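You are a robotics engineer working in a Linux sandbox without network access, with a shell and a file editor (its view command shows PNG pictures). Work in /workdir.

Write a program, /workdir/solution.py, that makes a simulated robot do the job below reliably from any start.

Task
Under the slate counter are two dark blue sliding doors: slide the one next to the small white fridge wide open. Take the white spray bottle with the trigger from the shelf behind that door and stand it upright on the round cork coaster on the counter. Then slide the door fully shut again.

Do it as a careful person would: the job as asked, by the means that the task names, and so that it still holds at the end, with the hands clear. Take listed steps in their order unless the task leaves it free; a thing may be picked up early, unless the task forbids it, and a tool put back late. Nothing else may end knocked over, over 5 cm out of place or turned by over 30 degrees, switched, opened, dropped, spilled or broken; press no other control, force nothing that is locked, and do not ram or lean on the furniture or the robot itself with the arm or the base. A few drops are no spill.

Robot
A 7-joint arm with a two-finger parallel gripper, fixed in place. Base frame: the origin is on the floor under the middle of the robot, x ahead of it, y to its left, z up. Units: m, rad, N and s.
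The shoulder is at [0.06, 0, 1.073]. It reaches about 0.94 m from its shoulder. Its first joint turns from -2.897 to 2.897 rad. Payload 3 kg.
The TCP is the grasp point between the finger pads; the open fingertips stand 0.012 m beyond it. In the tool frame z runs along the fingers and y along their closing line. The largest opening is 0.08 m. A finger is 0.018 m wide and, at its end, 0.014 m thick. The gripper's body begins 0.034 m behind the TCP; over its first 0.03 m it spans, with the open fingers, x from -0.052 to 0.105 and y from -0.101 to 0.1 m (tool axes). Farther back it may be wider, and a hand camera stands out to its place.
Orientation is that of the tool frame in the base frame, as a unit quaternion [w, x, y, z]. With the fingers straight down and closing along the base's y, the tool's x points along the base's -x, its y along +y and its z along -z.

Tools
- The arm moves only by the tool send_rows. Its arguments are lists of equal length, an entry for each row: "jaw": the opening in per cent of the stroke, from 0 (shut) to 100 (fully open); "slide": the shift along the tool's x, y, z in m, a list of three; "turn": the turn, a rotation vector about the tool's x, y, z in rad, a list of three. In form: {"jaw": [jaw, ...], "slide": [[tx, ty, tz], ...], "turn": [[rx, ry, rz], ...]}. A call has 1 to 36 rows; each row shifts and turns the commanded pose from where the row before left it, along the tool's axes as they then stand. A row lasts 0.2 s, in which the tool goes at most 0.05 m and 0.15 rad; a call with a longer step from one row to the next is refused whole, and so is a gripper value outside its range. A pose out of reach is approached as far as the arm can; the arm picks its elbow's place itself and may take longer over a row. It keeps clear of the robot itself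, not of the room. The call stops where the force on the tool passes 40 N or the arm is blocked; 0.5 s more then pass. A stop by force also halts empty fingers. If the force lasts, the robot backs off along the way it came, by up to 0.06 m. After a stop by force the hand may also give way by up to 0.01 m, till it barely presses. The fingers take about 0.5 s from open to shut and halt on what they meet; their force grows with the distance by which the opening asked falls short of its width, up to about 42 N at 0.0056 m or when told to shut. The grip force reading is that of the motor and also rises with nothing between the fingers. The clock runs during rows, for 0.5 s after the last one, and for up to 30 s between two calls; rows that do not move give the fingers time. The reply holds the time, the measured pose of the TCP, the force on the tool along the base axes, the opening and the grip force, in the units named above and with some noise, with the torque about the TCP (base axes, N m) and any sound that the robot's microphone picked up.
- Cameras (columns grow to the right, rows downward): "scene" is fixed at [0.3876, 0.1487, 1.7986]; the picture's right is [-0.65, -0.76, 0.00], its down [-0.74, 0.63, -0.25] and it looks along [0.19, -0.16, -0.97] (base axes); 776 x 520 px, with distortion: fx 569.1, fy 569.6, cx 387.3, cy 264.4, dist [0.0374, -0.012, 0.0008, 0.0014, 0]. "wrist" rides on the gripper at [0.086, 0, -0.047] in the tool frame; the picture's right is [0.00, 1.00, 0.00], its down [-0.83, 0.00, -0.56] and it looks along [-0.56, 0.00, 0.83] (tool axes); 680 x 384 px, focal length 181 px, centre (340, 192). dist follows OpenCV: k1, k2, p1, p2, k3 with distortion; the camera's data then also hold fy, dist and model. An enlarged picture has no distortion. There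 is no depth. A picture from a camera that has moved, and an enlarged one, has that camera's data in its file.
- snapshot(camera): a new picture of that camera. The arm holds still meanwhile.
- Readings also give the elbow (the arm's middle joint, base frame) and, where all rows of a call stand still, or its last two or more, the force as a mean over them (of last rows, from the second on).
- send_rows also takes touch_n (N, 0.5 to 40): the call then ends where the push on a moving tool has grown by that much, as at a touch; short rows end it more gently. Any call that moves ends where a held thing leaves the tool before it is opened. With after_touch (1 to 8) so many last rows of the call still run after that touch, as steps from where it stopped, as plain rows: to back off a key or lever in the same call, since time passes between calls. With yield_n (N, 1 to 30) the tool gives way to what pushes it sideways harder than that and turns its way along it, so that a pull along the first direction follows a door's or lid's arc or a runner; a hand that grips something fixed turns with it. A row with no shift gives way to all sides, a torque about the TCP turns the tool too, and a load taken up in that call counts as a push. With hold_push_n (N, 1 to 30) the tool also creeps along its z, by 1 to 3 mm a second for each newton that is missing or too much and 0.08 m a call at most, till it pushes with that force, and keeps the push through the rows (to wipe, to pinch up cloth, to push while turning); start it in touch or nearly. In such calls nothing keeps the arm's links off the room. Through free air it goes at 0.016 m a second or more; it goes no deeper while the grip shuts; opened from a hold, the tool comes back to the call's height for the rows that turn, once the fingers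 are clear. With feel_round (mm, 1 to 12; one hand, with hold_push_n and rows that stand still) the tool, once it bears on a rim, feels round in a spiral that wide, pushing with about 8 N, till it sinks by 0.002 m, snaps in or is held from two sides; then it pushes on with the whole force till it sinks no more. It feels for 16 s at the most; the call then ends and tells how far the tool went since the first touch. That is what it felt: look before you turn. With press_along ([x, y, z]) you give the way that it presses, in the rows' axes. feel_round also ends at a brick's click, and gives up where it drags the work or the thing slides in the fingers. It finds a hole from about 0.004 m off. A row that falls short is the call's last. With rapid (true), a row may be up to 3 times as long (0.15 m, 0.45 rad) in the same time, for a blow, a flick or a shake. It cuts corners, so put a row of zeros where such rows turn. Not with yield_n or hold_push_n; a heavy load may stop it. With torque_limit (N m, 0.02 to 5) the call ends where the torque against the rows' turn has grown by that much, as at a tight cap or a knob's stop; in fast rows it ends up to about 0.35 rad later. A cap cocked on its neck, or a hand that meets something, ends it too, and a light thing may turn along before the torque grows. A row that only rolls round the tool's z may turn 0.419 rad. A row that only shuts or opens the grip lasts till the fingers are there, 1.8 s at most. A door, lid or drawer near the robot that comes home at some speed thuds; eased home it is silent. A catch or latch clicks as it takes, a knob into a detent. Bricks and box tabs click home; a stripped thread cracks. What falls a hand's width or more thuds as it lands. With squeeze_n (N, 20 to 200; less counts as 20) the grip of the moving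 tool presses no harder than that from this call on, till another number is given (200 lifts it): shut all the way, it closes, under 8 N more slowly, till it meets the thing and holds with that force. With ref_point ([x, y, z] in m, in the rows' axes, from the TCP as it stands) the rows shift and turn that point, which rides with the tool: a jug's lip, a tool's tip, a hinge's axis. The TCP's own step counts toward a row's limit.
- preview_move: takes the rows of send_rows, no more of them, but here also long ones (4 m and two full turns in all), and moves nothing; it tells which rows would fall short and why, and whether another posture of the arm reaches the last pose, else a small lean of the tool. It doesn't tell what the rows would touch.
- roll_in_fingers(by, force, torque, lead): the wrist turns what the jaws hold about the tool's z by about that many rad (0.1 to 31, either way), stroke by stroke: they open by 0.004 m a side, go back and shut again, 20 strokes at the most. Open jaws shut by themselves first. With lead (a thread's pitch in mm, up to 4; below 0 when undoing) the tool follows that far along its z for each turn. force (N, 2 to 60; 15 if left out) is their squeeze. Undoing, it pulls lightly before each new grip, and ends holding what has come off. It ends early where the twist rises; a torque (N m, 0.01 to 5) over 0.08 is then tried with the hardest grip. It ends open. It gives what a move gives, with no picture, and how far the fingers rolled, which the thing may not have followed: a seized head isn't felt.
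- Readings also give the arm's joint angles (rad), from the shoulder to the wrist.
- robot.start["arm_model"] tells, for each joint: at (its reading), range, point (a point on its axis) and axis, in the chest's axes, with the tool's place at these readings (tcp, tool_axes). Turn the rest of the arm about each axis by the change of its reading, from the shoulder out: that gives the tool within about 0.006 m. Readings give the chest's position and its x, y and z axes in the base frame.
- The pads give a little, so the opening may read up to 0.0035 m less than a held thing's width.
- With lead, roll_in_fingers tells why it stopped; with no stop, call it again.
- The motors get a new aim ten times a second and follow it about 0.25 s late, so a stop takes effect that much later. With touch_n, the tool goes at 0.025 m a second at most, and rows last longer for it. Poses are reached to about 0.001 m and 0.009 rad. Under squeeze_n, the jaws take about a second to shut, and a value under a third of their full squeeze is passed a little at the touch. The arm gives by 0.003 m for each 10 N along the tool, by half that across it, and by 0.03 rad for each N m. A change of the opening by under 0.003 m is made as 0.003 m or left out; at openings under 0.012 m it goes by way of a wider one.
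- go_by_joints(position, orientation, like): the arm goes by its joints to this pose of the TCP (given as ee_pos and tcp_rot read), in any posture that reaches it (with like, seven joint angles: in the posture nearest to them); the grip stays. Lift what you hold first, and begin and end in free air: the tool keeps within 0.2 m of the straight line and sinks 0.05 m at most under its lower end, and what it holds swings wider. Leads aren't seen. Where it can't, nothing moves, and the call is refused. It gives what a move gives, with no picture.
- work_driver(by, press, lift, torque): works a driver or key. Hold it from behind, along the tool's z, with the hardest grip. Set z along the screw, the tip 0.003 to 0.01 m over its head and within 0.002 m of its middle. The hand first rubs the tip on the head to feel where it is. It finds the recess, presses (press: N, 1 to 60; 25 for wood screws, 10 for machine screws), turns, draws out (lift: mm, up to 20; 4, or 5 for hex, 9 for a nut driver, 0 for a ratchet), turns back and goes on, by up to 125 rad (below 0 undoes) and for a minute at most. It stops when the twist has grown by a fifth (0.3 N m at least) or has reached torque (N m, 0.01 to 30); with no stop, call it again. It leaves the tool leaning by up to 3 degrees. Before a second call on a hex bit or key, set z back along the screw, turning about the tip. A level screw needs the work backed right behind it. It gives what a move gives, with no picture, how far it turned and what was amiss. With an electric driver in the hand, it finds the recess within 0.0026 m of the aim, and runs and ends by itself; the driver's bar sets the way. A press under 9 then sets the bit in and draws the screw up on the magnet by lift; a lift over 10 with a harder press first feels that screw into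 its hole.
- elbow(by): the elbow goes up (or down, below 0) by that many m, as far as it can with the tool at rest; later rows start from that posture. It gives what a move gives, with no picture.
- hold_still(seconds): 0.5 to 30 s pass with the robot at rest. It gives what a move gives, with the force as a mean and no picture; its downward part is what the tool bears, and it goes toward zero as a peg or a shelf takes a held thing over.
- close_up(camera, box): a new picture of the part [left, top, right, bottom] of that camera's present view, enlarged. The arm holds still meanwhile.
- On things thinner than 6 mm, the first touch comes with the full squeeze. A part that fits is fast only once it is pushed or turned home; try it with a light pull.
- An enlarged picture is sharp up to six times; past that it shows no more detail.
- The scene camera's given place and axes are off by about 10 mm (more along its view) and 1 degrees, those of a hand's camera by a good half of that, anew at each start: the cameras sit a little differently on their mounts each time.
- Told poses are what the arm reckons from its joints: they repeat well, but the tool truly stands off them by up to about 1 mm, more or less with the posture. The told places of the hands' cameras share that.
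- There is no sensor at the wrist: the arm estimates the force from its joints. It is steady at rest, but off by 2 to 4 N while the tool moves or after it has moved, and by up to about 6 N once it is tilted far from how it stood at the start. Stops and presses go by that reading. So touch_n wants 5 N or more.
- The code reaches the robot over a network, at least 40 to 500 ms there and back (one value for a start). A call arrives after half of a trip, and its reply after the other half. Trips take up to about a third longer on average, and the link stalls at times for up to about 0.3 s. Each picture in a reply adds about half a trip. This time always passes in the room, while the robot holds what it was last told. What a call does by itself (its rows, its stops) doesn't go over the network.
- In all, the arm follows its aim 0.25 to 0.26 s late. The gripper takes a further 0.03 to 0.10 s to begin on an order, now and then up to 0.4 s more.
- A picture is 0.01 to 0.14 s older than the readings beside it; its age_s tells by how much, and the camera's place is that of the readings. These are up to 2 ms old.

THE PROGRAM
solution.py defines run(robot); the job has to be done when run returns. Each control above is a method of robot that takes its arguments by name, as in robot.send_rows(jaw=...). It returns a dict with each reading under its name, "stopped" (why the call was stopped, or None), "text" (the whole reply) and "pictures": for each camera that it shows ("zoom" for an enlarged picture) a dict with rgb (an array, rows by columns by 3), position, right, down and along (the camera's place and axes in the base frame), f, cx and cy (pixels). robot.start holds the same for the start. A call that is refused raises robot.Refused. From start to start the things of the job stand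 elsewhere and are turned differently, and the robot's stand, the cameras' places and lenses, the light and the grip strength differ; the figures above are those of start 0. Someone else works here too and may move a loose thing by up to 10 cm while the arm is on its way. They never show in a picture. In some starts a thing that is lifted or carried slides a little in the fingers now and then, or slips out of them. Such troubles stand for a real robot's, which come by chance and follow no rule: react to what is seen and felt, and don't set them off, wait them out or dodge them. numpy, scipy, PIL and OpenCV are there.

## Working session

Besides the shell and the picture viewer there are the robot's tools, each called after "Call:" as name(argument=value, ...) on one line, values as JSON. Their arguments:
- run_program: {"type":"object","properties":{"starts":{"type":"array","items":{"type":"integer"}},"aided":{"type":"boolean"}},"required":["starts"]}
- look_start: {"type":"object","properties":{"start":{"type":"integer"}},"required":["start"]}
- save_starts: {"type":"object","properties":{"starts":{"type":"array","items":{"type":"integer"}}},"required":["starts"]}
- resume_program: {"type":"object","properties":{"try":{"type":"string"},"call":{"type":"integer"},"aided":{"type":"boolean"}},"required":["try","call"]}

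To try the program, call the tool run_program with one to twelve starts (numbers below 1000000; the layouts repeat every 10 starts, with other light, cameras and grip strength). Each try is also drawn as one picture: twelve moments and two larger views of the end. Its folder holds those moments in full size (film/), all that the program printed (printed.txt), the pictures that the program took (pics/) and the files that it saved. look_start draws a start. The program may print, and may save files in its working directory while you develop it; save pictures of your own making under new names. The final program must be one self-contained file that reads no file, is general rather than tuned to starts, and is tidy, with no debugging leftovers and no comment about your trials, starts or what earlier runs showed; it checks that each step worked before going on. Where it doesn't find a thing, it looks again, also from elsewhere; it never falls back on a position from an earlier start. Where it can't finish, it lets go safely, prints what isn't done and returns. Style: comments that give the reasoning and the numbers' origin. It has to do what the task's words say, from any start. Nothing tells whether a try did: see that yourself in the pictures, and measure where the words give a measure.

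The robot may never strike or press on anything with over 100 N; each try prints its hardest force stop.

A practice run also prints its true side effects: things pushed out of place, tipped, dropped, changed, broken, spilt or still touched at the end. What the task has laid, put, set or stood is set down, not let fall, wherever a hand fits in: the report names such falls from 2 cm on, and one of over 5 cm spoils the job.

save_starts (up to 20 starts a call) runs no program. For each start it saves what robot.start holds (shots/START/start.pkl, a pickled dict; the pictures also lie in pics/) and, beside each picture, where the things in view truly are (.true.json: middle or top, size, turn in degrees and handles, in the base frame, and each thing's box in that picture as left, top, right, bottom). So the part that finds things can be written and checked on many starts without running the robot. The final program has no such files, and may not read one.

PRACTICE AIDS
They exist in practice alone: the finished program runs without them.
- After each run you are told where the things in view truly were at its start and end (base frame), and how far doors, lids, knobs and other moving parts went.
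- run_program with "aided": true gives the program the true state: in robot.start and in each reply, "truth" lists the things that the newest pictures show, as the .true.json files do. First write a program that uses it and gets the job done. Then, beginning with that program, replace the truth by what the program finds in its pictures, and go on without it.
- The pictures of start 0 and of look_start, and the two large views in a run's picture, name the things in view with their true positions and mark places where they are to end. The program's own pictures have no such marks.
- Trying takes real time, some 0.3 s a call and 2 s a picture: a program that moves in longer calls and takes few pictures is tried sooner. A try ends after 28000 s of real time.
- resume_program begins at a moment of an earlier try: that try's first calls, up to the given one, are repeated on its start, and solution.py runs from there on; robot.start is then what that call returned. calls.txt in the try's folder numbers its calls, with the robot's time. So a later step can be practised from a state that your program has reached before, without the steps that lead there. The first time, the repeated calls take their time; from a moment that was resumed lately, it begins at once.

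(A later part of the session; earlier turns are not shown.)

```bash
cd /workdir; sed -n 1,420p fin/final.py
```

```text
"""Slide the door by the fridge open, stand the spray bottle on the coaster, and slide the door shut.

Places are in the kitchen frame, which is found from the pictures. Its origin is on the floor under the handle of
the shut door; u points into the counter, v to the left (the way the door opens) and z up. Lengths are in m, forces
in N, and angles in rad, but for the hand's yaw, pitch and roll, which are in degrees. The sizes of furniture,
bottle and coaster were measured on them; those of the robot come from its description.

Arm plans postures, Body makes the robot's calls, Eye finds things in pictures, and Job holds the steps.
"""
import cv2
import numpy as np
from scipy.spatial.transform import Rotation

deg = np.radians
IN, LEFT, UP = np.eye(3)


class Trouble(Exception):
    """A step did not work."""


# ---------------------------------------------------------------- geometry

def vec(*values):
    return np.array(values, float)


def rz(angle):
    c, s, o = np.cos(angle), np.sin(angle), np.zeros(np.shape(angle))
    return np.stack([c, -s, o, s, c, o, o, o, o + 1], -1).reshape(o.shape + (3, 3))


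def ry(angle):
    c, s, o = np.cos(angle), np.sin(angle), np.zeros(np.shape(angle))
    return np.stack([c, o, s, o, o + 1, o, -s, o, c], -1).reshape(o.shape + (3, 3))


def wrap(angle):
    return (angle + np.pi) % (2 * np.pi) - np.pi


def turned(rotation_vector):
    return Rotation.from_rotvec(rotation_vector).as_matrix()


def hand(yaw=0.0, pitch=0.0, roll=0.0):
    """Tool axes: level, facing the counter, camera on top; then turned left, dipped and rolled."""
    return rz(deg(yaw)) @ ry(deg(pitch + 90)) @ rz(deg(roll + 180))


def ahead(yaw):
    return rz(deg(yaw)) @ IN


def level(direction):
    flat = direction * vec(1, 1, 0)
    return flat / np.linalg.norm(flat)


def line(*corners, step=0.03):
    """Points along a polyline, at most `step` apart."""
    points = [corners[0]]
    for a, b in zip(corners, corners[1:]):
        points.extend(np.linspace(a, b, 1 + max(1, int(np.ceil(np.linalg.norm(b - a) / step))))[1:])
    return points


def box(u0, u1, v0, v1, z0, z1):
    return [[u0, v0, z0], [u1, v1, z1]]


def box_distance(points, boxes):
    """Distance to the nearest box; negative inside one."""
    d = np.maximum(boxes[:, 0] - points[..., None, :], points[..., None, :] - boxes[:, 1])
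    return (np.linalg.norm(np.maximum(d, 0), axis=-1) + np.minimum(d.max(-1), 0)).min(-1)


def tube(radius, low, high):
    """Corners of an upright cylinder."""
    return np.array([(radius * np.cos(a), radius * np.sin(a), z)
                     for a in deg(np.arange(0, 360, 24)) for z in (low, high)])


def slab(half, *outline):
    """Corners of a plate with this (y, z) outline that reaches `half` either way along x."""
    return np.array([(x, y, z) for y, z in outline for x in (-half, half)])


# ---------------------------------------------------------------- measured sizes

SHELF, COASTER_TOP = 0.44, 0.916  # the coaster is 6 mm thick and lies on a counter 0.91 high
UNDER_COUNTER = 0.8               # a foot lower than this is in the cupboard
TRAVEL = 0.54                     # of the door, from stop to stop
ON_HANDLE = -0.008                # u of the TCP on the handle: the fingertips stay 8 mm off the door's stile

# What the arm keeps clear of. Loose things are boxed generously.
ROOM = np.array([
    box(-0.025, 1, -2, 2, 0.87, 0.91),      # counter slab
    box(-0.02, 0.04, -2, 2, 0.825, 0.9),    # rail under it
    box(-0.025, 1, -2, -0.032, 0, 0.9),     # fridge and frame post
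    box(-0.08, 0, -0.68, -0.55, 0.3, 0.9),  # fridge handle
    box(-0.02, 1, 0.51, 2, 0, 0.9),         # both doors, when open
    box(0.09, 1, -2, 2, 0, 0.40),           # under the shelf
    box(0.30, 1, -2, 2, 0.9, 1.25),         # things along the wall
    box(0.23, 1, 0.47, 2, 0.9, 1.2),        # dish soap
    box(0.15, 1, -2, 0.08, 0.9, 1.25),      # big basket
    box(0.55, 1, -2, 2, 0, 3),              # wall
    box(-3, 1, -2, -1.0, 0, 3),             # stove
    box(-1.1, -0.58, 0.66, 1.15, 0, 0.95),  # chair
])
# Entered only on straight, slow paths: the doorway while the door is at work, else the space over the shelf.
DOORWAY, SHELF_SPACE = box(-0.02, 1, -2, 2, 0, 0.9), box(0.08, 1, -2, 2, 0, 0.9)
# The robot's own plate, column, camera mast and first link, in the base frame.
STAND = np.array([box(-0.21, 0.17, -0.15, 0.22, 0.69, 0.745), box(-0.08, 0.08, -0.05, 0.11, 0, 0.7),
                  box(-0.2, -0.14, 0.14, 0.2, 0.7, 2.5), box(-0.04, 0.14, -0.08, 0.08, 0.7, 1.14)])

# Upright edges of the shut front: u, v, lower and upper end, and whether light and blue rise towards the right.
DOOR_EDGES = np.array([
    (-0.0050, 0.0055, 0.50, 0.62, 0.5, -1),   # the handle
    (-0.0072, -0.0055, 0.50, 0.62, -1, 0),
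    (0.0162, -0.0100, 0.45, 0.78, 1, -0.5),   # the door's stile; these three move with the door
    (0.0121, -0.0286, 0.45, 0.78, -1, 0),     # the gap beside it
    (-0.0140, -0.0324, 0.45, 0.78, 1, 0),     # the frame post
    (-0.0143, -0.0615, 0.45, 0.78, 0.5, -1),  # the white fridge
    (-0.0098, 0.5855, 0.30, 0.70, -1, 0),     # the near end of the other door
    (0.0046, 0.5842, 0.30, 0.70, -1, 0),
    (0.0127, 0.5787, 0.30, 0.70, 1, 1),
])

PALM = slab(0.02, (-0.1, -0.034), (0.1, -0.034), (-0.1, -0.06), (0.1, -0.06))  # in tool axes
# One finger in tool axes, y counted from its pad: its outline, and the edges where the dark pad meets lighter ground.
FINGER = slab(0.0105, (0, 0.012), (0.0145, 0.012), (0, -0.005), (0.012, -0.04), (0.036, -0.04))
FINGER_EDGES = np.array([
    [(0.0100, 0.0094, -0.0043), (0.0088, 0.0097, 0.0120)], [(-0.0069, 0.0080, -0.0047), (0.0101, 0.0081, -0.0047)],
    [(0.0088, 0.0097, 0.0120), (0.0097, 0.0145, 0.0111)], [(0.0097, 0.0145, 0.0111), (0.0097, 0.0145, -0.0042)]])

# The bottle, from the middle of its foot, with y towards the nozzle. It is told from all else by its teal parts.
TEAL_PARTS = [
    tube(0.0161, 0.2086, 0.2247),                                                         # collar
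    tube(0.0102, 0.2247, 0.245),                                                          # stem
    slab(0.005, (0.0315, 0.252), (0.0395, 0.252), (0.0395, 0.222), (0.0468, 0.222)),      # trigger, upper half
    slab(0.005, (0.0395, 0.2015), (0.0445, 0.2015), (0.0395, 0.222), (0.0468, 0.222)),    # trigger, lower half
    slab(0.0072, (0.0445, 0.2523), (0.0445, 0.2673), (0.0579, 0.2523), (0.0579, 0.2673)),  # nozzle
]
HEAD = slab(0.0102, (-0.03, 0.269), (0.0444, 0.269), (0.0444, 0.2494), (0.0147, 0.2386), (-0.035, 0.2386))
BODY = np.vstack([tube(1, 0, 0.1) * vec(0.032, 0.056, 1), tube(0.016, 0.18, 0.22)])
BOTTLE_BALLS = [(0, y, z, 0.035) for y in (-0.025, 0.025) for z in (0.035, 0.09)] + [
    (0, 0, 0.14, 0.035), (0, 0.035, 0.245, 0.028), (0, -0.02, 0.255, 0.025)]
# At this height the 0.03 wide neck takes a finger between the shoulder (0.18) and the trigger's tip (0.2015),
# and the collar above keeps the bottle from sliding through the grip.
NECK = 0.189
# Hanging by its collar, the bottle may work its way behind the pads, which then shut to less than this. It stays
# caught there, up to 0.02 nearer the palm, and drops 0.03 at most, till a finger is wedged behind the trigger.
BEHIND_PADS = 0.027
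NOZZLE = vec(0, 0.057, 0.26)  # the middle of its front face


# ---------------------------------------------------------------- planning

class Arm:
    """Kinematics and planning. The robot does not keep clear of the room, so each posture is chosen here."""

    # Shoulder to elbow, elbow to wrist, wrist to TCP: the steps between the joints' points in arm_model.
    UPPER, FORE, TOOL = vec(0.0825, 0, 0.316), vec(-0.0825, 0, 0.384), vec(-0.088, 0, 0.207)
    STRETCHED = np.arctan2(UPPER[0], UPPER[2]) - np.arctan2(FORE[0], FORE[2])
    # Balls that cover the links and the hand: index into frames(), centre in that frame, radius.
    LINKS = [(0, -0.07, 0, -0.11, 0.065), (0, 0, -0.055, 0, 0.068), (0, 0, 0, 0, 0.068), (0, 0, 0.055, 0, 0.068),
             (1, -0.07, 0, 0.09, 0.062), (2, 0, 0, -0.22, 0.06), (2, 0, 0.04, -0.17, 0.048),
             (2, 0, 0.07, -0.115, 0.04), (2, 0, 0.082, -0.06, 0.046), (2, 0, 0.075, 0, 0.057),
             (2, 0, 0.035, 0, 0.057), (2, 0, -0.008, 0, 0.055), (3, -0.088, 0, -0.04, 0.048),
             (3, -0.088, 0, 0.01, 0.05), (3, -0.088, 0, 0.06, 0.05), (4, 0.04, -0.045, -0.125, 0.036)]
    HAND = [(4, 0, y, -0.067, 0.038) for y in (-0.072, -0.025, 0.025, 0.072)] + [
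        (4, 0.088, 0, -0.066, 0.024), (4, 0, 0.045, -0.01, 0.024), (4, 0, -0.045, -0.01, 0.024)]

    def __init__(self, start):
        self.low, self.high = np.array(start["arm_model"]["range"]).T
        self.shoulder = np.array(start["chest position"]) + start["arm_model"]["point"][0]
        self.origin, self.yaw = np.zeros(3), 0.0  # of the kitchen frame in the base frame; Eye finds them
        self.keep_out = [DOORWAY]                 # further boxes for routes; a standing bottle's comes second
        self.load = []                            # balls for what the hand holds
        self.dice = np.random.default_rng(0)

    def to_base(self, points):
        return points @ rz(-self.yaw) + self.origin

    def to_room(self, points):
        return (points - self.origin) @ rz(self.yaw)

    def frames(self, q):
        """(place, axes) of upper arm, elbow, forearm, wrist and tool, for any stack of postures."""
        upper = rz(q[..., 0] - self.yaw) @ ry(q[..., 1]) @ rz(q[..., 2])
        bent = upper @ ry(q[..., 3])
        fore = bent @ rz(q[..., 4])
        last = fore @ ry(q[..., 5])
        elbow = self.to_room(self.shoulder) + upper @ self.UPPER
        wrist = elbow + bent @ self.FORE
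        tool = wrist + last @ self.TOOL, last @ rz(q[..., 6])
        return (elbow, upper), (elbow, bent), (wrist, fore), (wrist, last), tool

    def postures(self, place, axes):
        """All postures for a tool pose: the last joint is swept, the other six follow in closed form."""
        q7 = np.arange(self.low[6], self.high[6], 0.02)
        last = axes @ rz(-q7)
        reach = place - last @ self.TOOL - self.to_room(self.shoulder)
        a, b = np.linalg.norm(self.UPPER), np.linalg.norm(self.FORE)
        with np.errstate(invalid="ignore"):  # out of reach gives NaN, which the last line drops
            q4 = self.STRETCHED + np.arccos(((reach ** 2).sum(1) - a * a - b * b) / (2 * a * b))
            d4 = ry(-q4) @ self.UPPER + self.FORE      # shoulder to wrist, in the axes of joint 4
            d6 = np.einsum("nji,nj->ni", last, reach)  # the same in those of joint 6
            spread = np.arccos(d4[:, 2] / np.hypot(d6[:, 0], d6[:, 2]))
        found = []
        for side in (1, -1):
            q6 = wrap(side * spread - np.arctan2(d6[:, 0], d6[:, 2]))
            d5 = np.einsum("nij,nj->ni", ry(q6), d6)
            q5 = wrap(np.arctan2(0, d4[:, 0]) - np.arctan2(d5[:, 1], d5[:, 0]))
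            r = rz(self.yaw) @ last @ ry(-q6) @ rz(-q5) @ ry(-q4)  # left to the shoulder's z-y-z joints
            for s in (1, -1):
                found.append(np.stack([np.arctan2(s * r[:, 1, 2], s * r[:, 0, 2]),
                                       s * np.arccos(r[:, 2, 2].clip(-1, 1)),
                                       np.arctan2(s * r[:, 2, 1], -s * r[:, 2, 0]), q4, q5, q6, q7], 1))
        q = np.vstack(found)
        return q[self.slack(q) > 0.012]  # poses are reached to 0.009 rad

    def slack(self, q):
        """Angle left to the nearest joint limit or to the stretched elbow."""
        return np.minimum(np.minimum(q - self.low, self.high - q).min(-1), q[..., 3] - self.STRETCHED)

    def clearance(self, q, with_hand=True, also=()):
        """Least distance of arm, hand and load from the room, the stand and the arm itself."""
        frames, balls = self.frames(q), self.LINKS + self.HAND + self.load
        centres = np.stack([frames[k][0] + frames[k][1] @ vec(x, y, z) for k, x, y, z, _ in balls], -2)
        radii, n = np.array(balls)[:, 4], len(self.LINKS)
        room = (box_distance(centres, np.array([*ROOM, *also])) - radii)[..., :None if with_hand else n]
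        stand = box_distance(self.to_base(centres[..., 1:, :]), STAND) - radii[1:]
        # Hand and load can meet only the first eight balls; the others are the wrist that bears them.
        apart = np.linalg.norm(centres[..., :8, None, :] - centres[..., None, n:, :], axis=-1)
        own = apart - radii[:8, None] - radii[n:]
        return np.minimum(np.minimum(room.min(-1), stand.min(-1)), own.min((-1, -2)))

    def tracks(self, poses, with_hand=True):
        """The cheapest chain of postures along the poses, for each posture at the first one: [(cost, chain)].

        Dynamic programming from the last pose back. A cost of 1 stands for 0.03 m of clearance, for 0.15 rad
        of slack, or for a step of 0.14 rad; a step of 0.4 rad would swing the tool off its line.
        """
        costs = chains = None
        for place, axes in poses[::-1]:
            q = self.postures(place, axes)
            clear = self.clearance(q, with_hand)
            q, clear = q[clear > 0.004], clear[clear > 0.004]  # twice the error of the kitchen frame
            strain = (0.03 / clear) ** 2 + 0.15 / self.slack(q)
            if chains is None:
                costs, chains = strain, q[:, None]
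            else:
                jumps = np.linalg.norm(q[:, None] - chains[:, 0], axis=-1)
                onward = np.where(jumps < 0.4, costs + 50 * jumps ** 2, np.inf)
                costs = strain + onward.min(1)
                chains = np.concatenate([q[:, None], chains[onward.argmin(1)]], 1)[costs < np.inf]
                costs = costs[costs < np.inf]
            if not len(costs):
                return []
        return list(zip(costs / len(poses), chains))

    def righted(self, q, up):
        """The nearby posture in which the tool's direction `up` is vertical (Newton steps)."""
        for _ in range(2):
            axes = self.frames(q + np.vstack([np.zeros(7), 1e-4 * np.eye(7)]))[-1][1]
            lean = (axes @ up)[:, :2]
            q = q - np.linalg.pinv((lean[1:] - lean[0]).T / 1e-4, 0.05) @ lean[0]
        return q

    def advance(self, a, b, safe, up, most=60):
        """Postures from a towards b in steps of 0.15 rad, as far as they are safe; b is the last if it was reached."""
        steps, q = [], a
        while len(steps) < most and q is not b:
            left = np.linalg.norm(b - q)
            q = b if left < 0.2 else q + (b - q) * 0.15 / left
            if up is not None and q is not b:
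                q = self.righted(q, up)
            if np.linalg.norm(b - q) > left - 0.03 and q is not b:  # righting undid the step
                break
            steps.append(q)
        good = safe(np.array(steps)) if steps else []
        return steps[:int(np.argmin(np.append(good, False)))]

    def route(self, start, goals, margin, up=None):
        """Postures from start to one of the goals (RRT-connect, then short cuts), or None.

        With `up`, that direction of the tool stays vertical, so that a held bottle stays upright.
        """
        ends = np.vstack([start, goals])
        tight = np.minimum(self.clearance(ends, also=self.keep_out), margin) - 0.004

        def safe(q):
            # Near an end that has less room than the margin, the demand grows from what that end has.
            need = (tight + 0.04 * np.linalg.norm(q[:, None] - ends, axis=-1)).min(1).clip(None, margin)
            return (self.clearance(q, also=self.keep_out) > need) & (self.slack(q) > 0.01)

        def grow(tree, aim, most):
            nodes, parents = tree
            at = int(np.linalg.norm(np.array(nodes) - aim, axis=1).argmin())
            for q in self.advance(nodes[at], aim, safe, up, most):
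                nodes.append(q)
                parents.append(at)
                at = len(nodes) - 1
            return at

        def branch(tree, at):
            return [] if at is None else [tree[0][at]] + branch(tree, tree[1][at])

        trees = [([start], [None]), (list(goals), [None] * len(goals))]
        for turn in range(1200):  # turn 0 tries the direct way
            one, other = trees[turn % 2], trees[1 - turn % 2]
            tip = grow(one, self.dice.uniform(self.low, self.high), 6) if turn else 0
            meet = grow(other, one[0][tip], 60)
            if other[0][meet] is one[0][tip]:
                path = branch(one, tip)[::-1] + branch(other, meet)[1:]
                break
        else:
            return None
        path = path[::-1] if turn % 2 else path
        for _ in range(80 if turn else 0):
            i, j = sorted(self.dice.choice(len(path), 2, replace=False))
            cut = self.advance(path[i], path[j], safe, up)
            if cut and cut[-1] is path[j] and len(cut) <= j - i:
                path[i + 1:j + 1] = cut
        return path


# ---------------------------------------------------------------- moving

class Body:
    """The robot's calls, in the kitchen frame and with their outcome checked."""

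    def __init__(self, robot):
        self.robot, self.state, self.arm = robot, robot.start, Arm(robot.start)
        self.jaw = 100.0

    def call(self, name, **arguments):
        try:
            reply = getattr(self.robot, name)(**arguments)
        except self.robot.Refused as refusal:
            raise Trouble(f"{name} was refused: {refusal}") from None
        if "ee_pos" in reply:
            self.state = reply
        return reply

    @property
    def posture(self):
        return np.array(self.state["joint angles"])

    @property
    def place(self):
        return self.arm.to_room(np.array(self.state["ee_pos"]))

    @property
    def axes(self):
        return rz(-self.arm.yaw) @ Rotation.from_quat(np.roll(self.state["tcp_rot"], -1)).as_matrix()

    @property
    def pose(self):
        return self.place, self.axes

    @property
    def force(self):
        return np.array(self.state["contact_force"]) @ rz(self.arm.yaw)

    @property
    def gap(self):
        return self.state["finger_gap"]

    def grip(self, gap):
        """Open or shut the fingers. Four rows (0.8 s) cover their delay and their 0.5 s stroke."""
        self.jaw = 100 * gap / 0.08
        self.call("send_rows", jaw=[self.jaw] * 4, slide=[[0, 0, 0]] * 4, turn=[[0, 0, 0]] * 4)

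    def shift(self, by, step=0.015, axes=None, **options):
        """A straight move of the tool, by `step` and 0.05 rad a row; tells whether something stopped it."""
        start = self.axes
        turn = np.zeros(3) if axes is None else Rotation.from_matrix(start.T @ axes).as_rotvec()
        n = int(np.clip(np.ceil(max(np.linalg.norm(by) / step, np.linalg.norm(turn) / 0.05)), 1, 36))
        slides = [(by / n @ start @ turned(turn * i / n)).tolist() for i in range(n)]
        reply = self.call("send_rows", jaw=[self.jaw] * n, slide=slides, turn=[(turn / n).tolist()] * n, **options)
        return bool(reply["stopped"])

    def creep_to(self, place, axes=None, within=0.003):
        """A slow straight move on which nothing is to be touched; 8 N is twice the force reading's error."""
        if self.shift(place - self.place, 0.005, axes, touch_n=8) or np.linalg.norm(self.place - place) > within:
            raise Trouble("the hand did not get to its place")

    def take_posture(self, q, pose=None):
        """Go by the joints. The arm's model is good to 0.006 m; 0.35 rad off would be another posture."""
        place, axes = pose or self.arm.frames(q)[-1]
        turn = np.roll(Rotation.from_matrix(rz(self.arm.yaw) @ axes).as_quat(), 1)
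        reply = self.call("go_by_joints", position=self.arm.to_base(place).tolist(), orientation=turn.tolist(),
                          like=q.tolist())
        if reply["stopped"] or np.linalg.norm(self.place - place) > 0.006 or np.abs(self.posture - q).max() > 0.35:
            raise Trouble(f"the arm did not get to its posture ({reply['stopped'] or 'it fell short'})")

    def steer(self, chain):
        """Bring the elbow to where the chain has it, in steps so small that the tool stays put."""
        pose = self.pose
        wanted = chain[np.linalg.norm(self.arm.frames(chain)[-1][0] - pose[0], axis=1).argmin()]
        options = self.arm.postures(*pose)
        for _ in range(3):
            near = options[np.abs(options - self.posture).max(1) < 0.15]
            if not len(near):
                break
            q = near[np.linalg.norm(near - wanted, axis=1).argmin()]
            if np.abs(q - self.posture).max() < 0.06:
                break
            self.take_posture(q, pose)

    def follow(self, path, stray=0.01, longest=0.7):
        """Go through the postures, in one call wherever they lie on a line to within `stray` rad."""
        path, i = np.array([self.posture, *path]), 0
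        while i < len(path) - 1:
            j = i + 1
            while j + 1 < len(path):
                chord, between = path[j + 1] - path[i], path[i:j + 1] - path[i]
```

```bash
cd /workdir; sed -n 420,820p fin/final.py
```

```text
                chord, between = path[j + 1] - path[i], path[i:j + 1] - path[i]
                off = between - np.outer((between @ chord / (chord @ chord + 1e-9)).clip(0, 1), chord)
                if np.abs(chord).max() > longest or np.abs(off).max() > stray:
                    break
                j += 1
            self.take_posture(path[j])
            i = j

    def travel(self, plans, up=None):
        """Go through free air to the start of one of the cheapest plans (cost, chain, ...); return that plan."""
        if not plans:
            raise Trouble("the place is out of the arm's reach")
        plans = [(plan[0] + 0.15 * np.linalg.norm(plan[1][0] - self.posture), *plan[1:]) for plan in plans]
        plans.sort(key=lambda plan: plan[0])
        # If there is no way, or a call is refused: shorter calls, then dearer plans and thinner margins.
        for spread, margin, longest in ((0.3, 0.05, 0.7), (0.3, 0.05, 0.35), (1.5, 0.03, 0.35), (20, 0.015, 0.15)):
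            good = [plan for plan in plans if plan[0] <= plans[0][0] + spread]
            path = self.arm.route(self.posture, [plan[1][0] for plan in good], margin, up)
            if path is None:
                continue
            try:
                self.follow(path[1:], 0.03, longest)
            except Trouble:
                if self.state.get("stopped"):  # it met something or lost its load: do not push on
                    raise
                continue
            return min(good, key=lambda plan: np.abs(plan[1][0] - path[-1]).max())
        raise Trouble("no free way was found")


# ---------------------------------------------------------------- seeing

def best_fit(score, guess, spread, rounds=20, draws=200):
    """Maximise by the cross-entropy method: draw values, keep the best tenth, draw again around those.

    It stays within six spreads of the guess: farther off, a good score would be a chance likeness.
    """
    dice, mean, cover = np.random.default_rng(0), np.array(guess, float), np.diag(np.square(spread))
    low, high = mean - 6 * np.array(spread), mean + 6 * np.array(spread)
    for _ in range(rounds):
        drawn = dice.multivariate_normal(mean, cover, draws).clip(low, high)
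        steps = drawn[np.argsort(-score(drawn))[:draws // 10]] - mean
        mean, cover = mean + steps.mean(0), 0.3 * cover + 0.7 * steps.T @ steps / len(steps)
    return mean, score(mean[None])[0]


def ramp(values, low, high):
    """0 at `low`, 1 at `high`: a soft threshold."""
    return ((values - low) / (high - low)).clip(0, 1)


def read(image, pixels):
    """The image's values at these pixels; NaN outside it."""
    grid = np.float32(pixels).reshape(len(pixels), -1, 2)
    return cv2.remap(image, grid, None, cv2.INTER_LINEAR, borderValue=np.nan).reshape(pixels.shape[:-1])


def contrast(image, lines, width, strong):
    """For each line of pixels, from -1 to 1: is the image higher on its right than on its left?"""
    along = np.gradient(lines, axis=-2)
    side = width * along[..., ::-1] * vec(-1, 1) / (np.linalg.norm(along, axis=-1, keepdims=True) + 1e-9)
    return np.tanh(np.nan_to_num(read(image, lines + side) - read(image, lines - side)) / strong).mean(-1)


class Picture:
    """A picture with its camera. Colours are taken as ratios, so that brightness does not matter."""

    # The fingertips in the wrist camera's axes. An error of its mount (a shift, then a small rotation vector)
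    # turns about this point, so that the tilt can be found later without undoing the fit to the fingers.
    PIVOT = vec(0, 0.037, 0.092)

    def __init__(self, data, white=1):
        self.place, self.axes = np.array(data["position"]), np.array([data["right"], data["down"], data["along"]]).T
        self.focal, self.centre = vec(data["f"], data.get("fy", data["f"])), vec(data["cx"], data["cy"]) - 0.5
        self.radial = data.get("dist", [0, 0])[:2]
        # The blur and the added 12 levels keep the grain of dark parts out of the ratios.
        self.colours = cv2.GaussianBlur(np.float32(data["rgb"]), (0, 0), 0.7) + 12
        red, green, blue = cv2.split(self.colours / white)
        self.light = np.log((red + green + blue) / 3)
        self.blue = cv2.GaussianBlur(np.log(blue / red), (0, 0), 0.8)
        self.green = cv2.GaussianBlur(np.log(green / red), (0, 0), 0.8)
        # From -1 to 1. Grey lacks no red; the bottle's teal lacks 0.2 of it in glare, else 0.3 or more.
        self.teal = 2 * ramp((np.minimum(green, blue) - red) / green, 0.05, 0.17) - 1

    def project(self, points, mount):
        """Pixels of points in the base frame."""
        seen = (points - self.place) @ self.axes - mount[..., :3]
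        seen = seen - np.cross(mount[..., 3:], seen - self.PIVOT)
        flat = seen[..., :2] / seen[..., 2:].clip(1e-3)
        r2 = (flat ** 2).sum(-1, keepdims=True).clip(0, 1)
        return self.centre + self.focal * flat * (1 + self.radial[0] * r2 + self.radial[1] * r2 ** 2)

    def rays(self, pixels):
        """Rough lines of sight in the base frame."""
        return np.c_[(pixels - self.centre) / self.focal, np.ones(len(pixels))] @ self.axes.T


class Bottle:
    """Where the bottle is, as six numbers: the middle of its neck, its lean (a level rotation vector), its turn."""

    def __init__(self, numbers):
        self.numbers = np.array(numbers, float)
        self.neck, self.turn = self.numbers[:3], self.numbers[5]
        self.axes = turned([*self.numbers[3:5], 0]) @ rz(self.turn)
        self.foot = self.neck - NECK * self.axes[:, 2]

    def point(self, points):
        return self.foot + points @ self.axes.T

    def carry(self, pose, goal):
        """The pose in which a hand that holds it in `pose` has it at `goal`."""
        swing = goal.axes @ self.axes.T
        return goal.neck + swing @ (pose[0] - self.neck), swing @ pose[1]

    def moved(self, before, after):
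        """Where it gets to in a hand that goes from one pose to another."""
        swing = after[1] @ before[1].T
        axes = swing @ self.axes
        neck = after[0] + swing @ (self.neck - before[0])
        return Bottle([*neck, -axes[1, 2], axes[0, 2], np.arctan2(-axes[0, 1], axes[1, 1])])


class Eye:
    """There is no depth, so each thing is found by fitting its measured shape to the pictures."""

    def __init__(self, body):
        self.body, self.arm = body, body.arm
        self.mount, self.white = np.zeros(6), 1  # the wrist camera's error of mount and its colour cast
        self.door_views = []

    def look(self):
        """A wrist picture. What the hand hides speaks neither for nor against the bottle."""
        body = self.body
        picture = Picture(body.call("snapshot", camera="wrist")["pictures"]["wrist"], self.white)
        finger = FINGER + body.gap / 2 * LEFT
        for part in (finger, finger * vec(1, -1, 1), PALM):
            picture.teal[self.covered(picture, body.place + part @ body.axes.T) & (picture.teal < 0)] = 0
        return picture

    def look_from_above(self):
        return Picture(self.body.call("snapshot", camera="scene")["pictures"]["scene"])

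    def covered(self, picture, points):
        """The pixels within the outline of these points."""
        outline = cv2.convexHull(np.int32(picture.project(self.arm.to_base(points), self.mount).clip(-2000, 2000)))
        return cv2.fillConvexPoly(np.zeros(picture.light.shape, np.uint8), outline, 1) > 0

    def find_kitchen(self, pictures):
        """Set the kitchen frame to a few cm: the upright plane that is dark blue for the 1.18 m of both doors
        and white for the 0.58 m of the fridge on their right. Returns about the share of the blue it explains."""
        samples = []
        for picture in pictures:
            rows, columns = np.mgrid[4:picture.light.shape[0]:8, 4:picture.light.shape[1]:8].reshape(2, -1)
            light, blue, green = (cv2.blur(image, (4, 4))[rows, columns] - np.median(image)
                                  for image in (picture.light, picture.blue, picture.green))
            tint = blue - green / 2  # against the median, which is the grey of slate and floor
            door = ramp(tint, 0.08, 0.2) * (light < 0.6)
            white = ramp(light, 0.5, 0.8) * ramp(np.abs(tint), 0.2, 0.1) * (np.abs(green) < 0.1)
            rays = picture.rays(np.c_[columns, rows])
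            samples.append(np.c_[np.tile(picture.place, (len(rays), 1)), rays, door, white])
        x, y, z, dx, dy, dz, door, white = np.vstack(samples).T

        def score(fronts):
            cos, sin = np.cos(fronts[:, :1]), np.sin(fronts[:, :1])
            far = (fronts[:, 1:2] - x * cos - y * sin) / (dx * cos + dy * sin + 1e-9)
            v = (y + far * dy) * cos - (x + far * dx) * sin - fronts[:, 2:]
            hit = (far > 0) & (np.abs(z + far * dz - 0.45) < 0.39)
            # White before the doors costs nothing: it may be the arm.
            return ((hit & (np.abs(v - 0.57) < 0.59)) @ (door - 0.35 * (1 - white))
                    + (hit & (np.abs(v + 0.35) < 0.29)) @ (white - 0.5) / 2) / (door.sum() + 10)

        # Every yaw, distance and side from which the arm could work the door; in batches, to spare memory.
        grid = np.mgrid[-1.6:1.7:0.1, 0.35:0.95:0.05, -0.8:0.5:0.2].reshape(3, -1).T
        scores = np.concatenate([score(batch) for batch in np.array_split(grid, 60)])
        (yaw, u, v), quality = best_fit(score, grid[scores.argmax()], [0.06, 0.04, 0.12], rounds=12)
        self.arm.yaw, self.arm.origin = yaw, rz(yaw) @ vec(u, v, 0)
        return quality

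    def calibrate(self):
        """Find the wrist camera's shift (some 6 mm) and colour cast from the open fingers. Best quality: 1."""
        body = self.body
        picture = Picture(body.call("close_up", camera="wrist", box=[200, 210, 480, 368])["pictures"]["zoom"])
        # Before the dark door, the brightest twelfth is neutral: the fingers' grey links, or the fridge.
        unclipped = picture.colours[picture.colours.max(2) < 260]
        white = np.median(unclipped[np.argsort(-unclipped.sum(1))[:len(unclipped) // 12]], 0)
        self.white = white / white.mean()
        one = np.linspace(FINGER_EDGES[:, 0], FINGER_EDGES[:, 1], 10, axis=1)[:, 1:-1] + body.gap / 2 * LEFT
        edges = self.arm.to_base(body.place + np.vstack([one, one[:, ::-1] * vec(1, -1, 1)]) @ body.axes.T)

        def score(width):
            return lambda mounts: contrast(picture.light, picture.project(edges, mounts[:, None, None]),
                                           width, 0.8).mean(1)

        # Wide edges catch a far-off guess; narrow ones then make the fit exact.
        mount, _ = best_fit(score(5), np.zeros(6), [0.006, 0.006, 0.009, 0, 0, 0.005], rounds=8, draws=3000)
        self.mount, quality = best_fit(score(1.2), mount, [0.001, 0.001, 0.002, 0, 0, 0.005])
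        return quality

    def match_door(self, picture, edges, poses, width):
        """Up to 1 for each step of light or blue that shows. A pose: the kitchen's yaw, x, y; the camera's tilt."""
        lines = np.linspace(edges[:, [0, 1, 2]], edges[:, [0, 1, 3]], 16, axis=1)
        points = np.einsum("nij,ekj->neki", rz(poses[:, 0]), lines) + (poses[:, 1:4] * vec(1, 1, 0))[:, None, None]
        pixels = picture.project(points, (self.mount + poses * vec(0, 0, 0, 1, 1, 1))[:, None, None])
        return (contrast(picture.light, pixels, width, 0.4) @ edges[:, 4]
                + contrast(picture.blue, pixels, width + 0.7, 0.15) @ edges[:, 5])

    def study_front(self):
        """Look, and fit the kitchen frame and the camera's tilt to all views of the shut door."""
        self.door_views.append(self.look())

        def score(width):
            # The last term holds the tilt near its stated size, 0.01 rad.
            return lambda poses: (np.mean([self.match_door(view, DOOR_EDGES, poses, width)
                                           for view in self.door_views], 0) - 150 * (poses[:, 3:] ** 2).sum(1))

        pose = vec(self.arm.yaw, *self.arm.origin[:2], 0, 0, 0)
        if len(self.door_views) == 1:
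            pose, _ = best_fit(score(4), pose, [0.02, 0.04, 0.04, 0, 0, 0], rounds=8, draws=3000)
        pose, quality = best_fit(score(1), pose, [0.008, 0.004, 0.004, 0.005, 0.005, 0.002], rounds=25, draws=400)
        self.arm.yaw, self.arm.origin = pose[0], vec(*pose[1:3], 0)
        self.mount[3:] += pose[3:] * (len(self.door_views) > 1)  # one view cannot tell a tilt from a shift
        return quality

    def find_handle(self, picture, near):
        """How far the door stands open, searched for within 5 cm of `near`, and the quality of that."""
        shifts = near + np.arange(-0.05, 0.05, 0.0005)
        poses = np.array([[self.arm.yaw, *self.arm.to_base(v * LEFT)[:2], 0, 0, 0] for v in shifts])
        match = self.match_door(picture, DOOR_EDGES[:3], poses, 1)
        return shifts[match.argmax()], match.max()

    def match_bottle(self, picture, candidates, lenient=False):
        """For each candidate: the teal within the outline that its teal parts would have, and that outline's area.

        Lenient also takes teal that is a pixel away, so that a blurred picture does not pass for a bad fit.
        """
        corners = np.vstack([*TEAL_PARTS, HEAD]) - NECK * UP
        axes = turned(candidates[:, 3:] * vec(1, 1, 0)) @ rz(candidates[:, 5])
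        points = self.arm.to_base(candidates[:, None, :3] + corners @ axes.transpose(0, 2, 1))
        pixels = picture.project(points, self.mount).clip(-100, 800) + 100  # on a sheet with a blank border
        teal = cv2.dilate(picture.teal, None) if lenient else picture.teal
        sheet = np.pad(teal, ((100, 810 - teal.shape[0]), (100, 810 - teal.shape[1])))
        near_side = np.einsum("ni,ni->n", self.arm.to_room(picture.place) - candidates[:, :3], axes[:, :, 0]) > 0
        ends, results = np.cumsum([len(part) for part in TEAL_PARTS]), []
        for outline, side in zip(pixels, near_side):
            (left, top), (right, bottom) = np.int32(outline.min(0)), np.int32(outline.max(0)) + 2
            canvas = np.zeros((bottom - top, right - left), np.float32)
            *parts, head = np.split(np.int32(16 * (outline - (left, top))), ends)  # in 16ths of a pixel
            for part in parts:
                cv2.fillConvexPoly(canvas, cv2.convexHull(part), 1, shift=4)
            for face in (head[int(side)::2], head[:4]):  # the white head's near side and top hide some teal
                cv2.fillConvexPoly(canvas, cv2.convexHull(face.copy()), 0, shift=4)
            inside = canvas * sheet[top:bottom, left:right]
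            results.append((inside.sum(), np.count_nonzero(inside) + 10))
        return np.array(results).T

    def fit_bottle(self, pictures, guess, spread, rounds=20):
        """The best bottle near the guess, and its quality in each picture.

        The quality is near 1 where all of the outline is teal, under 0.5 at 1 cm to the side, -1 on no teal.
        """
        def score(candidates):
            return sum(self.match_bottle(picture, candidates)[0] for picture in pictures)

        numbers, _ = best_fit(score, guess.numbers, spread, rounds, draws=30 * np.count_nonzero(spread))
        qualities = [np.divide(*self.match_bottle(picture, numbers[None], True))[0] for picture in pictures]
        return Bottle(numbers), qualities

    def find_bottle(self, pictures, height):
        """The bottle, if it stands at this height. It takes two pictures: in one, a turn looks like its mirror."""
        last, fits = pictures[-1], []
        eye = self.arm.to_room(last.place + last.axes @ self.mount[:3])
        _, _, sizes, middles = cv2.connectedComponentsWithStats(np.uint8(last.teal > 0))
        for ray in last.rays(middles[1:][sizes[1:, 4] > 40]) @ rz(self.arm.yaw):
            # Any teal patch may be collar and stem, if their height puts it on the shelf or the counter.
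            spots = [eye + ray * (height + z - eye[2]) / ray[2] for z in (0.214, 0.22, 0.226, 0.232)]
            spots = [(u, v, height + NECK) for u, v, _ in spots if ray[2] < 0 and 0 < u < 0.45 and -0.05 < v < 0.6]
            for side in (0, 180) if spots else ():
                seeds = np.array([(*spot, 0, 0, deg(side + turn)) for spot in spots for turn in range(-75, 90, 15)])
                seed = Bottle(seeds[sum(self.match_bottle(picture, seeds)[0] for picture in pictures).argmax()])
                fits.append(self.fit_bottle(pictures, seed, [0.012, 0.006, 0, 0, 0, 0.3], rounds=8)[0].numbers)
        if not fits:
            return None, [0]
        teal, area = np.sum([self.match_bottle(picture, np.array(fits)) for picture in pictures], 0)
        best = fits[(teal * (teal / area) ** 2).argmax()]  # a clean fit beats a big one on the teal label
        return self.fit_bottle(pictures, Bottle(best), [0.006, 0.003, 0.002, 0, 0, 0.2])

    def find_coaster(self, picture, mount, bottle=None):
        """The middle of the coaster's top, and about the share of it that shows.

        The counter is mapped in cells of 2 mm. The coaster is a disc of cork, 0.047 in radius, with no cork
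        around it, which tells it from the wider baskets of the same colour.
        """
        grid = np.mgrid[-0.04:0.39:0.002, -0.02:0.62:0.002, COASTER_TOP:1].transpose(1, 2, 3, 0)[:, :, 0]
        pixels = picture.project(self.arm.to_base(grid), mount)
        hidden = np.float32(np.where(self.covered(picture, bottle.point(BODY)), np.nan, 0)) if bottle else 0
        light, blue, green = (read(image + hidden, pixels) for image in (picture.light, picture.blue, picture.green))
        if np.isnan(light).mean() > 0.9:
            return None, 0
        blue, green = blue - np.nanmedian(blue), green - np.nanmedian(green)  # against the slate
        cork = (blue < -0.38) & (green > -0.5)                                # much less blue, but not red
        slate = (light < np.nanpercentile(light, 20) + 0.5) & (np.abs(green) < 0.2) & ~cork
        radius = 0.002 * np.hypot(*np.mgrid[-32:33, -32:33])

        def share(mask, inner, outer):
            ring = np.float32((radius >= inner) & (radius < outer))
            return cv2.filter2D(np.float32(mask), -1, ring / ring.sum())[32:-32, 32:-32]

        match = share(cork, 0, 0.047) - share(slate, 0, 0.047) - 5 * share(cork, 0.053, 0.064)
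        best = np.unravel_index(match.argmax(), match.shape)
        return grid[32:-32, 32:-32][best], match[best]


# ---------------------------------------------------------------- the job

class Job:
    """The steps. A plan is (cost, chain of postures, whatever else its step needs to know)."""

    def __init__(self, robot):
        self.body = Body(robot)
        self.arm, self.eye = self.body.arm, Eye(self.body)
        self.door, self.door_moved = 0.0, False  # how far it stands open
        self.held = self.held_at = None          # the bottle as last seen in the hand, and the hand's pose then
        self.taken_from = self.left_at = None    # where its foot stood before the last grasp, and where it is now

    def plans(self, poses, *notes, extra=0.0, with_hand=True):
        return [(cost + extra, chain, *notes) for cost, chain in self.arm.tracks(poses, with_hand)]

    def roomy(self, plans, slack, with_hand=True):
        """Those of the cheapest plans that leave room for the centimetre by which a nearer look may alter them."""
        return [plan for plan in sorted(plans, key=lambda plan: plan[0])[:300]
                if self.arm.slack(plan[1]).min() > slack and self.arm.clearance(plan[1], with_hand).min() > 0.012]

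    def travel(self, plans):
        return self.body.travel(plans, self.held and self.held.axes[:, 2] @ self.held_at[1])

    def go_near(self, poses):
        """Go to one of these poses, the earlier the better; tells whether any was within reach."""
        plans = [plan for i, pose in enumerate(poses) for plan in self.plans([pose], extra=0.15 * i)]
        if plans:
            self.travel(plans)
        return bool(plans)

    # ---- the door

    def face_door(self, v):
        """Stand back so far that the wrist camera takes in the door from end to end."""
        return self.go_near([(vec(u, v - shift, z), hand())
                             for u in (-0.14, -0.11) for z in (0.66, 0.7) for shift in (0, 0.08, 0.15)])

    def find_door(self):
        """Find the kitchen frame roughly from above, then exactly from the front; else turn and look again."""
        body, eye = self.body, self.eye
        pictures = [Picture(data) for data in body.robot.start["pictures"].values()]
        for turn, v in ((0.5, 0.2), (-1.0, 0.12), (0.5, 0.28), (0.3, 0.2)):
            # Each limit is about half of what a right fit scores.
            if eye.find_kitchen(pictures) > 0.15 and self.face_door(v):
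                eye.door_views = []
                if eye.calibrate() > 0.3 and eye.study_front() > 3:
                    return
            else:
                body.shift(np.zeros(3), axes=rz(turn) @ body.axes)
            pictures += [eye.look(), eye.look_from_above()]
        raise Trouble("the door was not found")

    def see_handle(self):
        """Find the handle near its last place; if it does not show, step back and aside and look again."""
        for step in (None, vec(-0.02, 0.02, 0), vec(0, -0.04, 0)):
            if step is not None:
                self.body.shift(step, 0.005, touch_n=8)
            if self.door_moved:
                picture = self.eye.look()
            else:
                self.eye.study_front()
                picture = self.eye.door_views[-1]
            v, quality = self.eye.find_handle(picture, self.door)
            if quality > 0.6:  # more than half of a clear edge
                self.door = v
                return
        raise Trouble("the handle is not to be seen")

    def plan_stroke(self, goal):
        """Plans to slide the door to `goal`, or else part of the way. The handle spans z from 0.49 to 0.63."""
        for share in (1, 0.55, 0.3):
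            end, plans = self.door + share * (goal - self.door), []
            for z in (0.615, 0.56):
                path = line(vec(-0.06, self.door, z), vec(ON_HANDLE, self.door, z),
                            vec(ON_HANDLE, end, z), vec(-0.045, end, z))
                for pitch in (-5, 0, 5, 10):
                    plans += self.plans([(p, hand(0, pitch)) for p in path], end, z, pitch, with_hand=False)
            plans = self.roomy(plans, 0.02, with_hand=False)
            if plans:
                return plans
        return []

    def stroke(self, goal):
        """Take the handle, slide the door towards `goal` and let go. Tells whether it met its stop."""
        body = self.body
        body.grip(0.024)  # 6 mm on each side of the handle; wider, a finger would meet the frame post
        _, chain, end, z, pitch = self.travel(self.plan_stroke(goal))
        for _ in range(2):  # the second look is from straight ahead
            self.see_handle()
```

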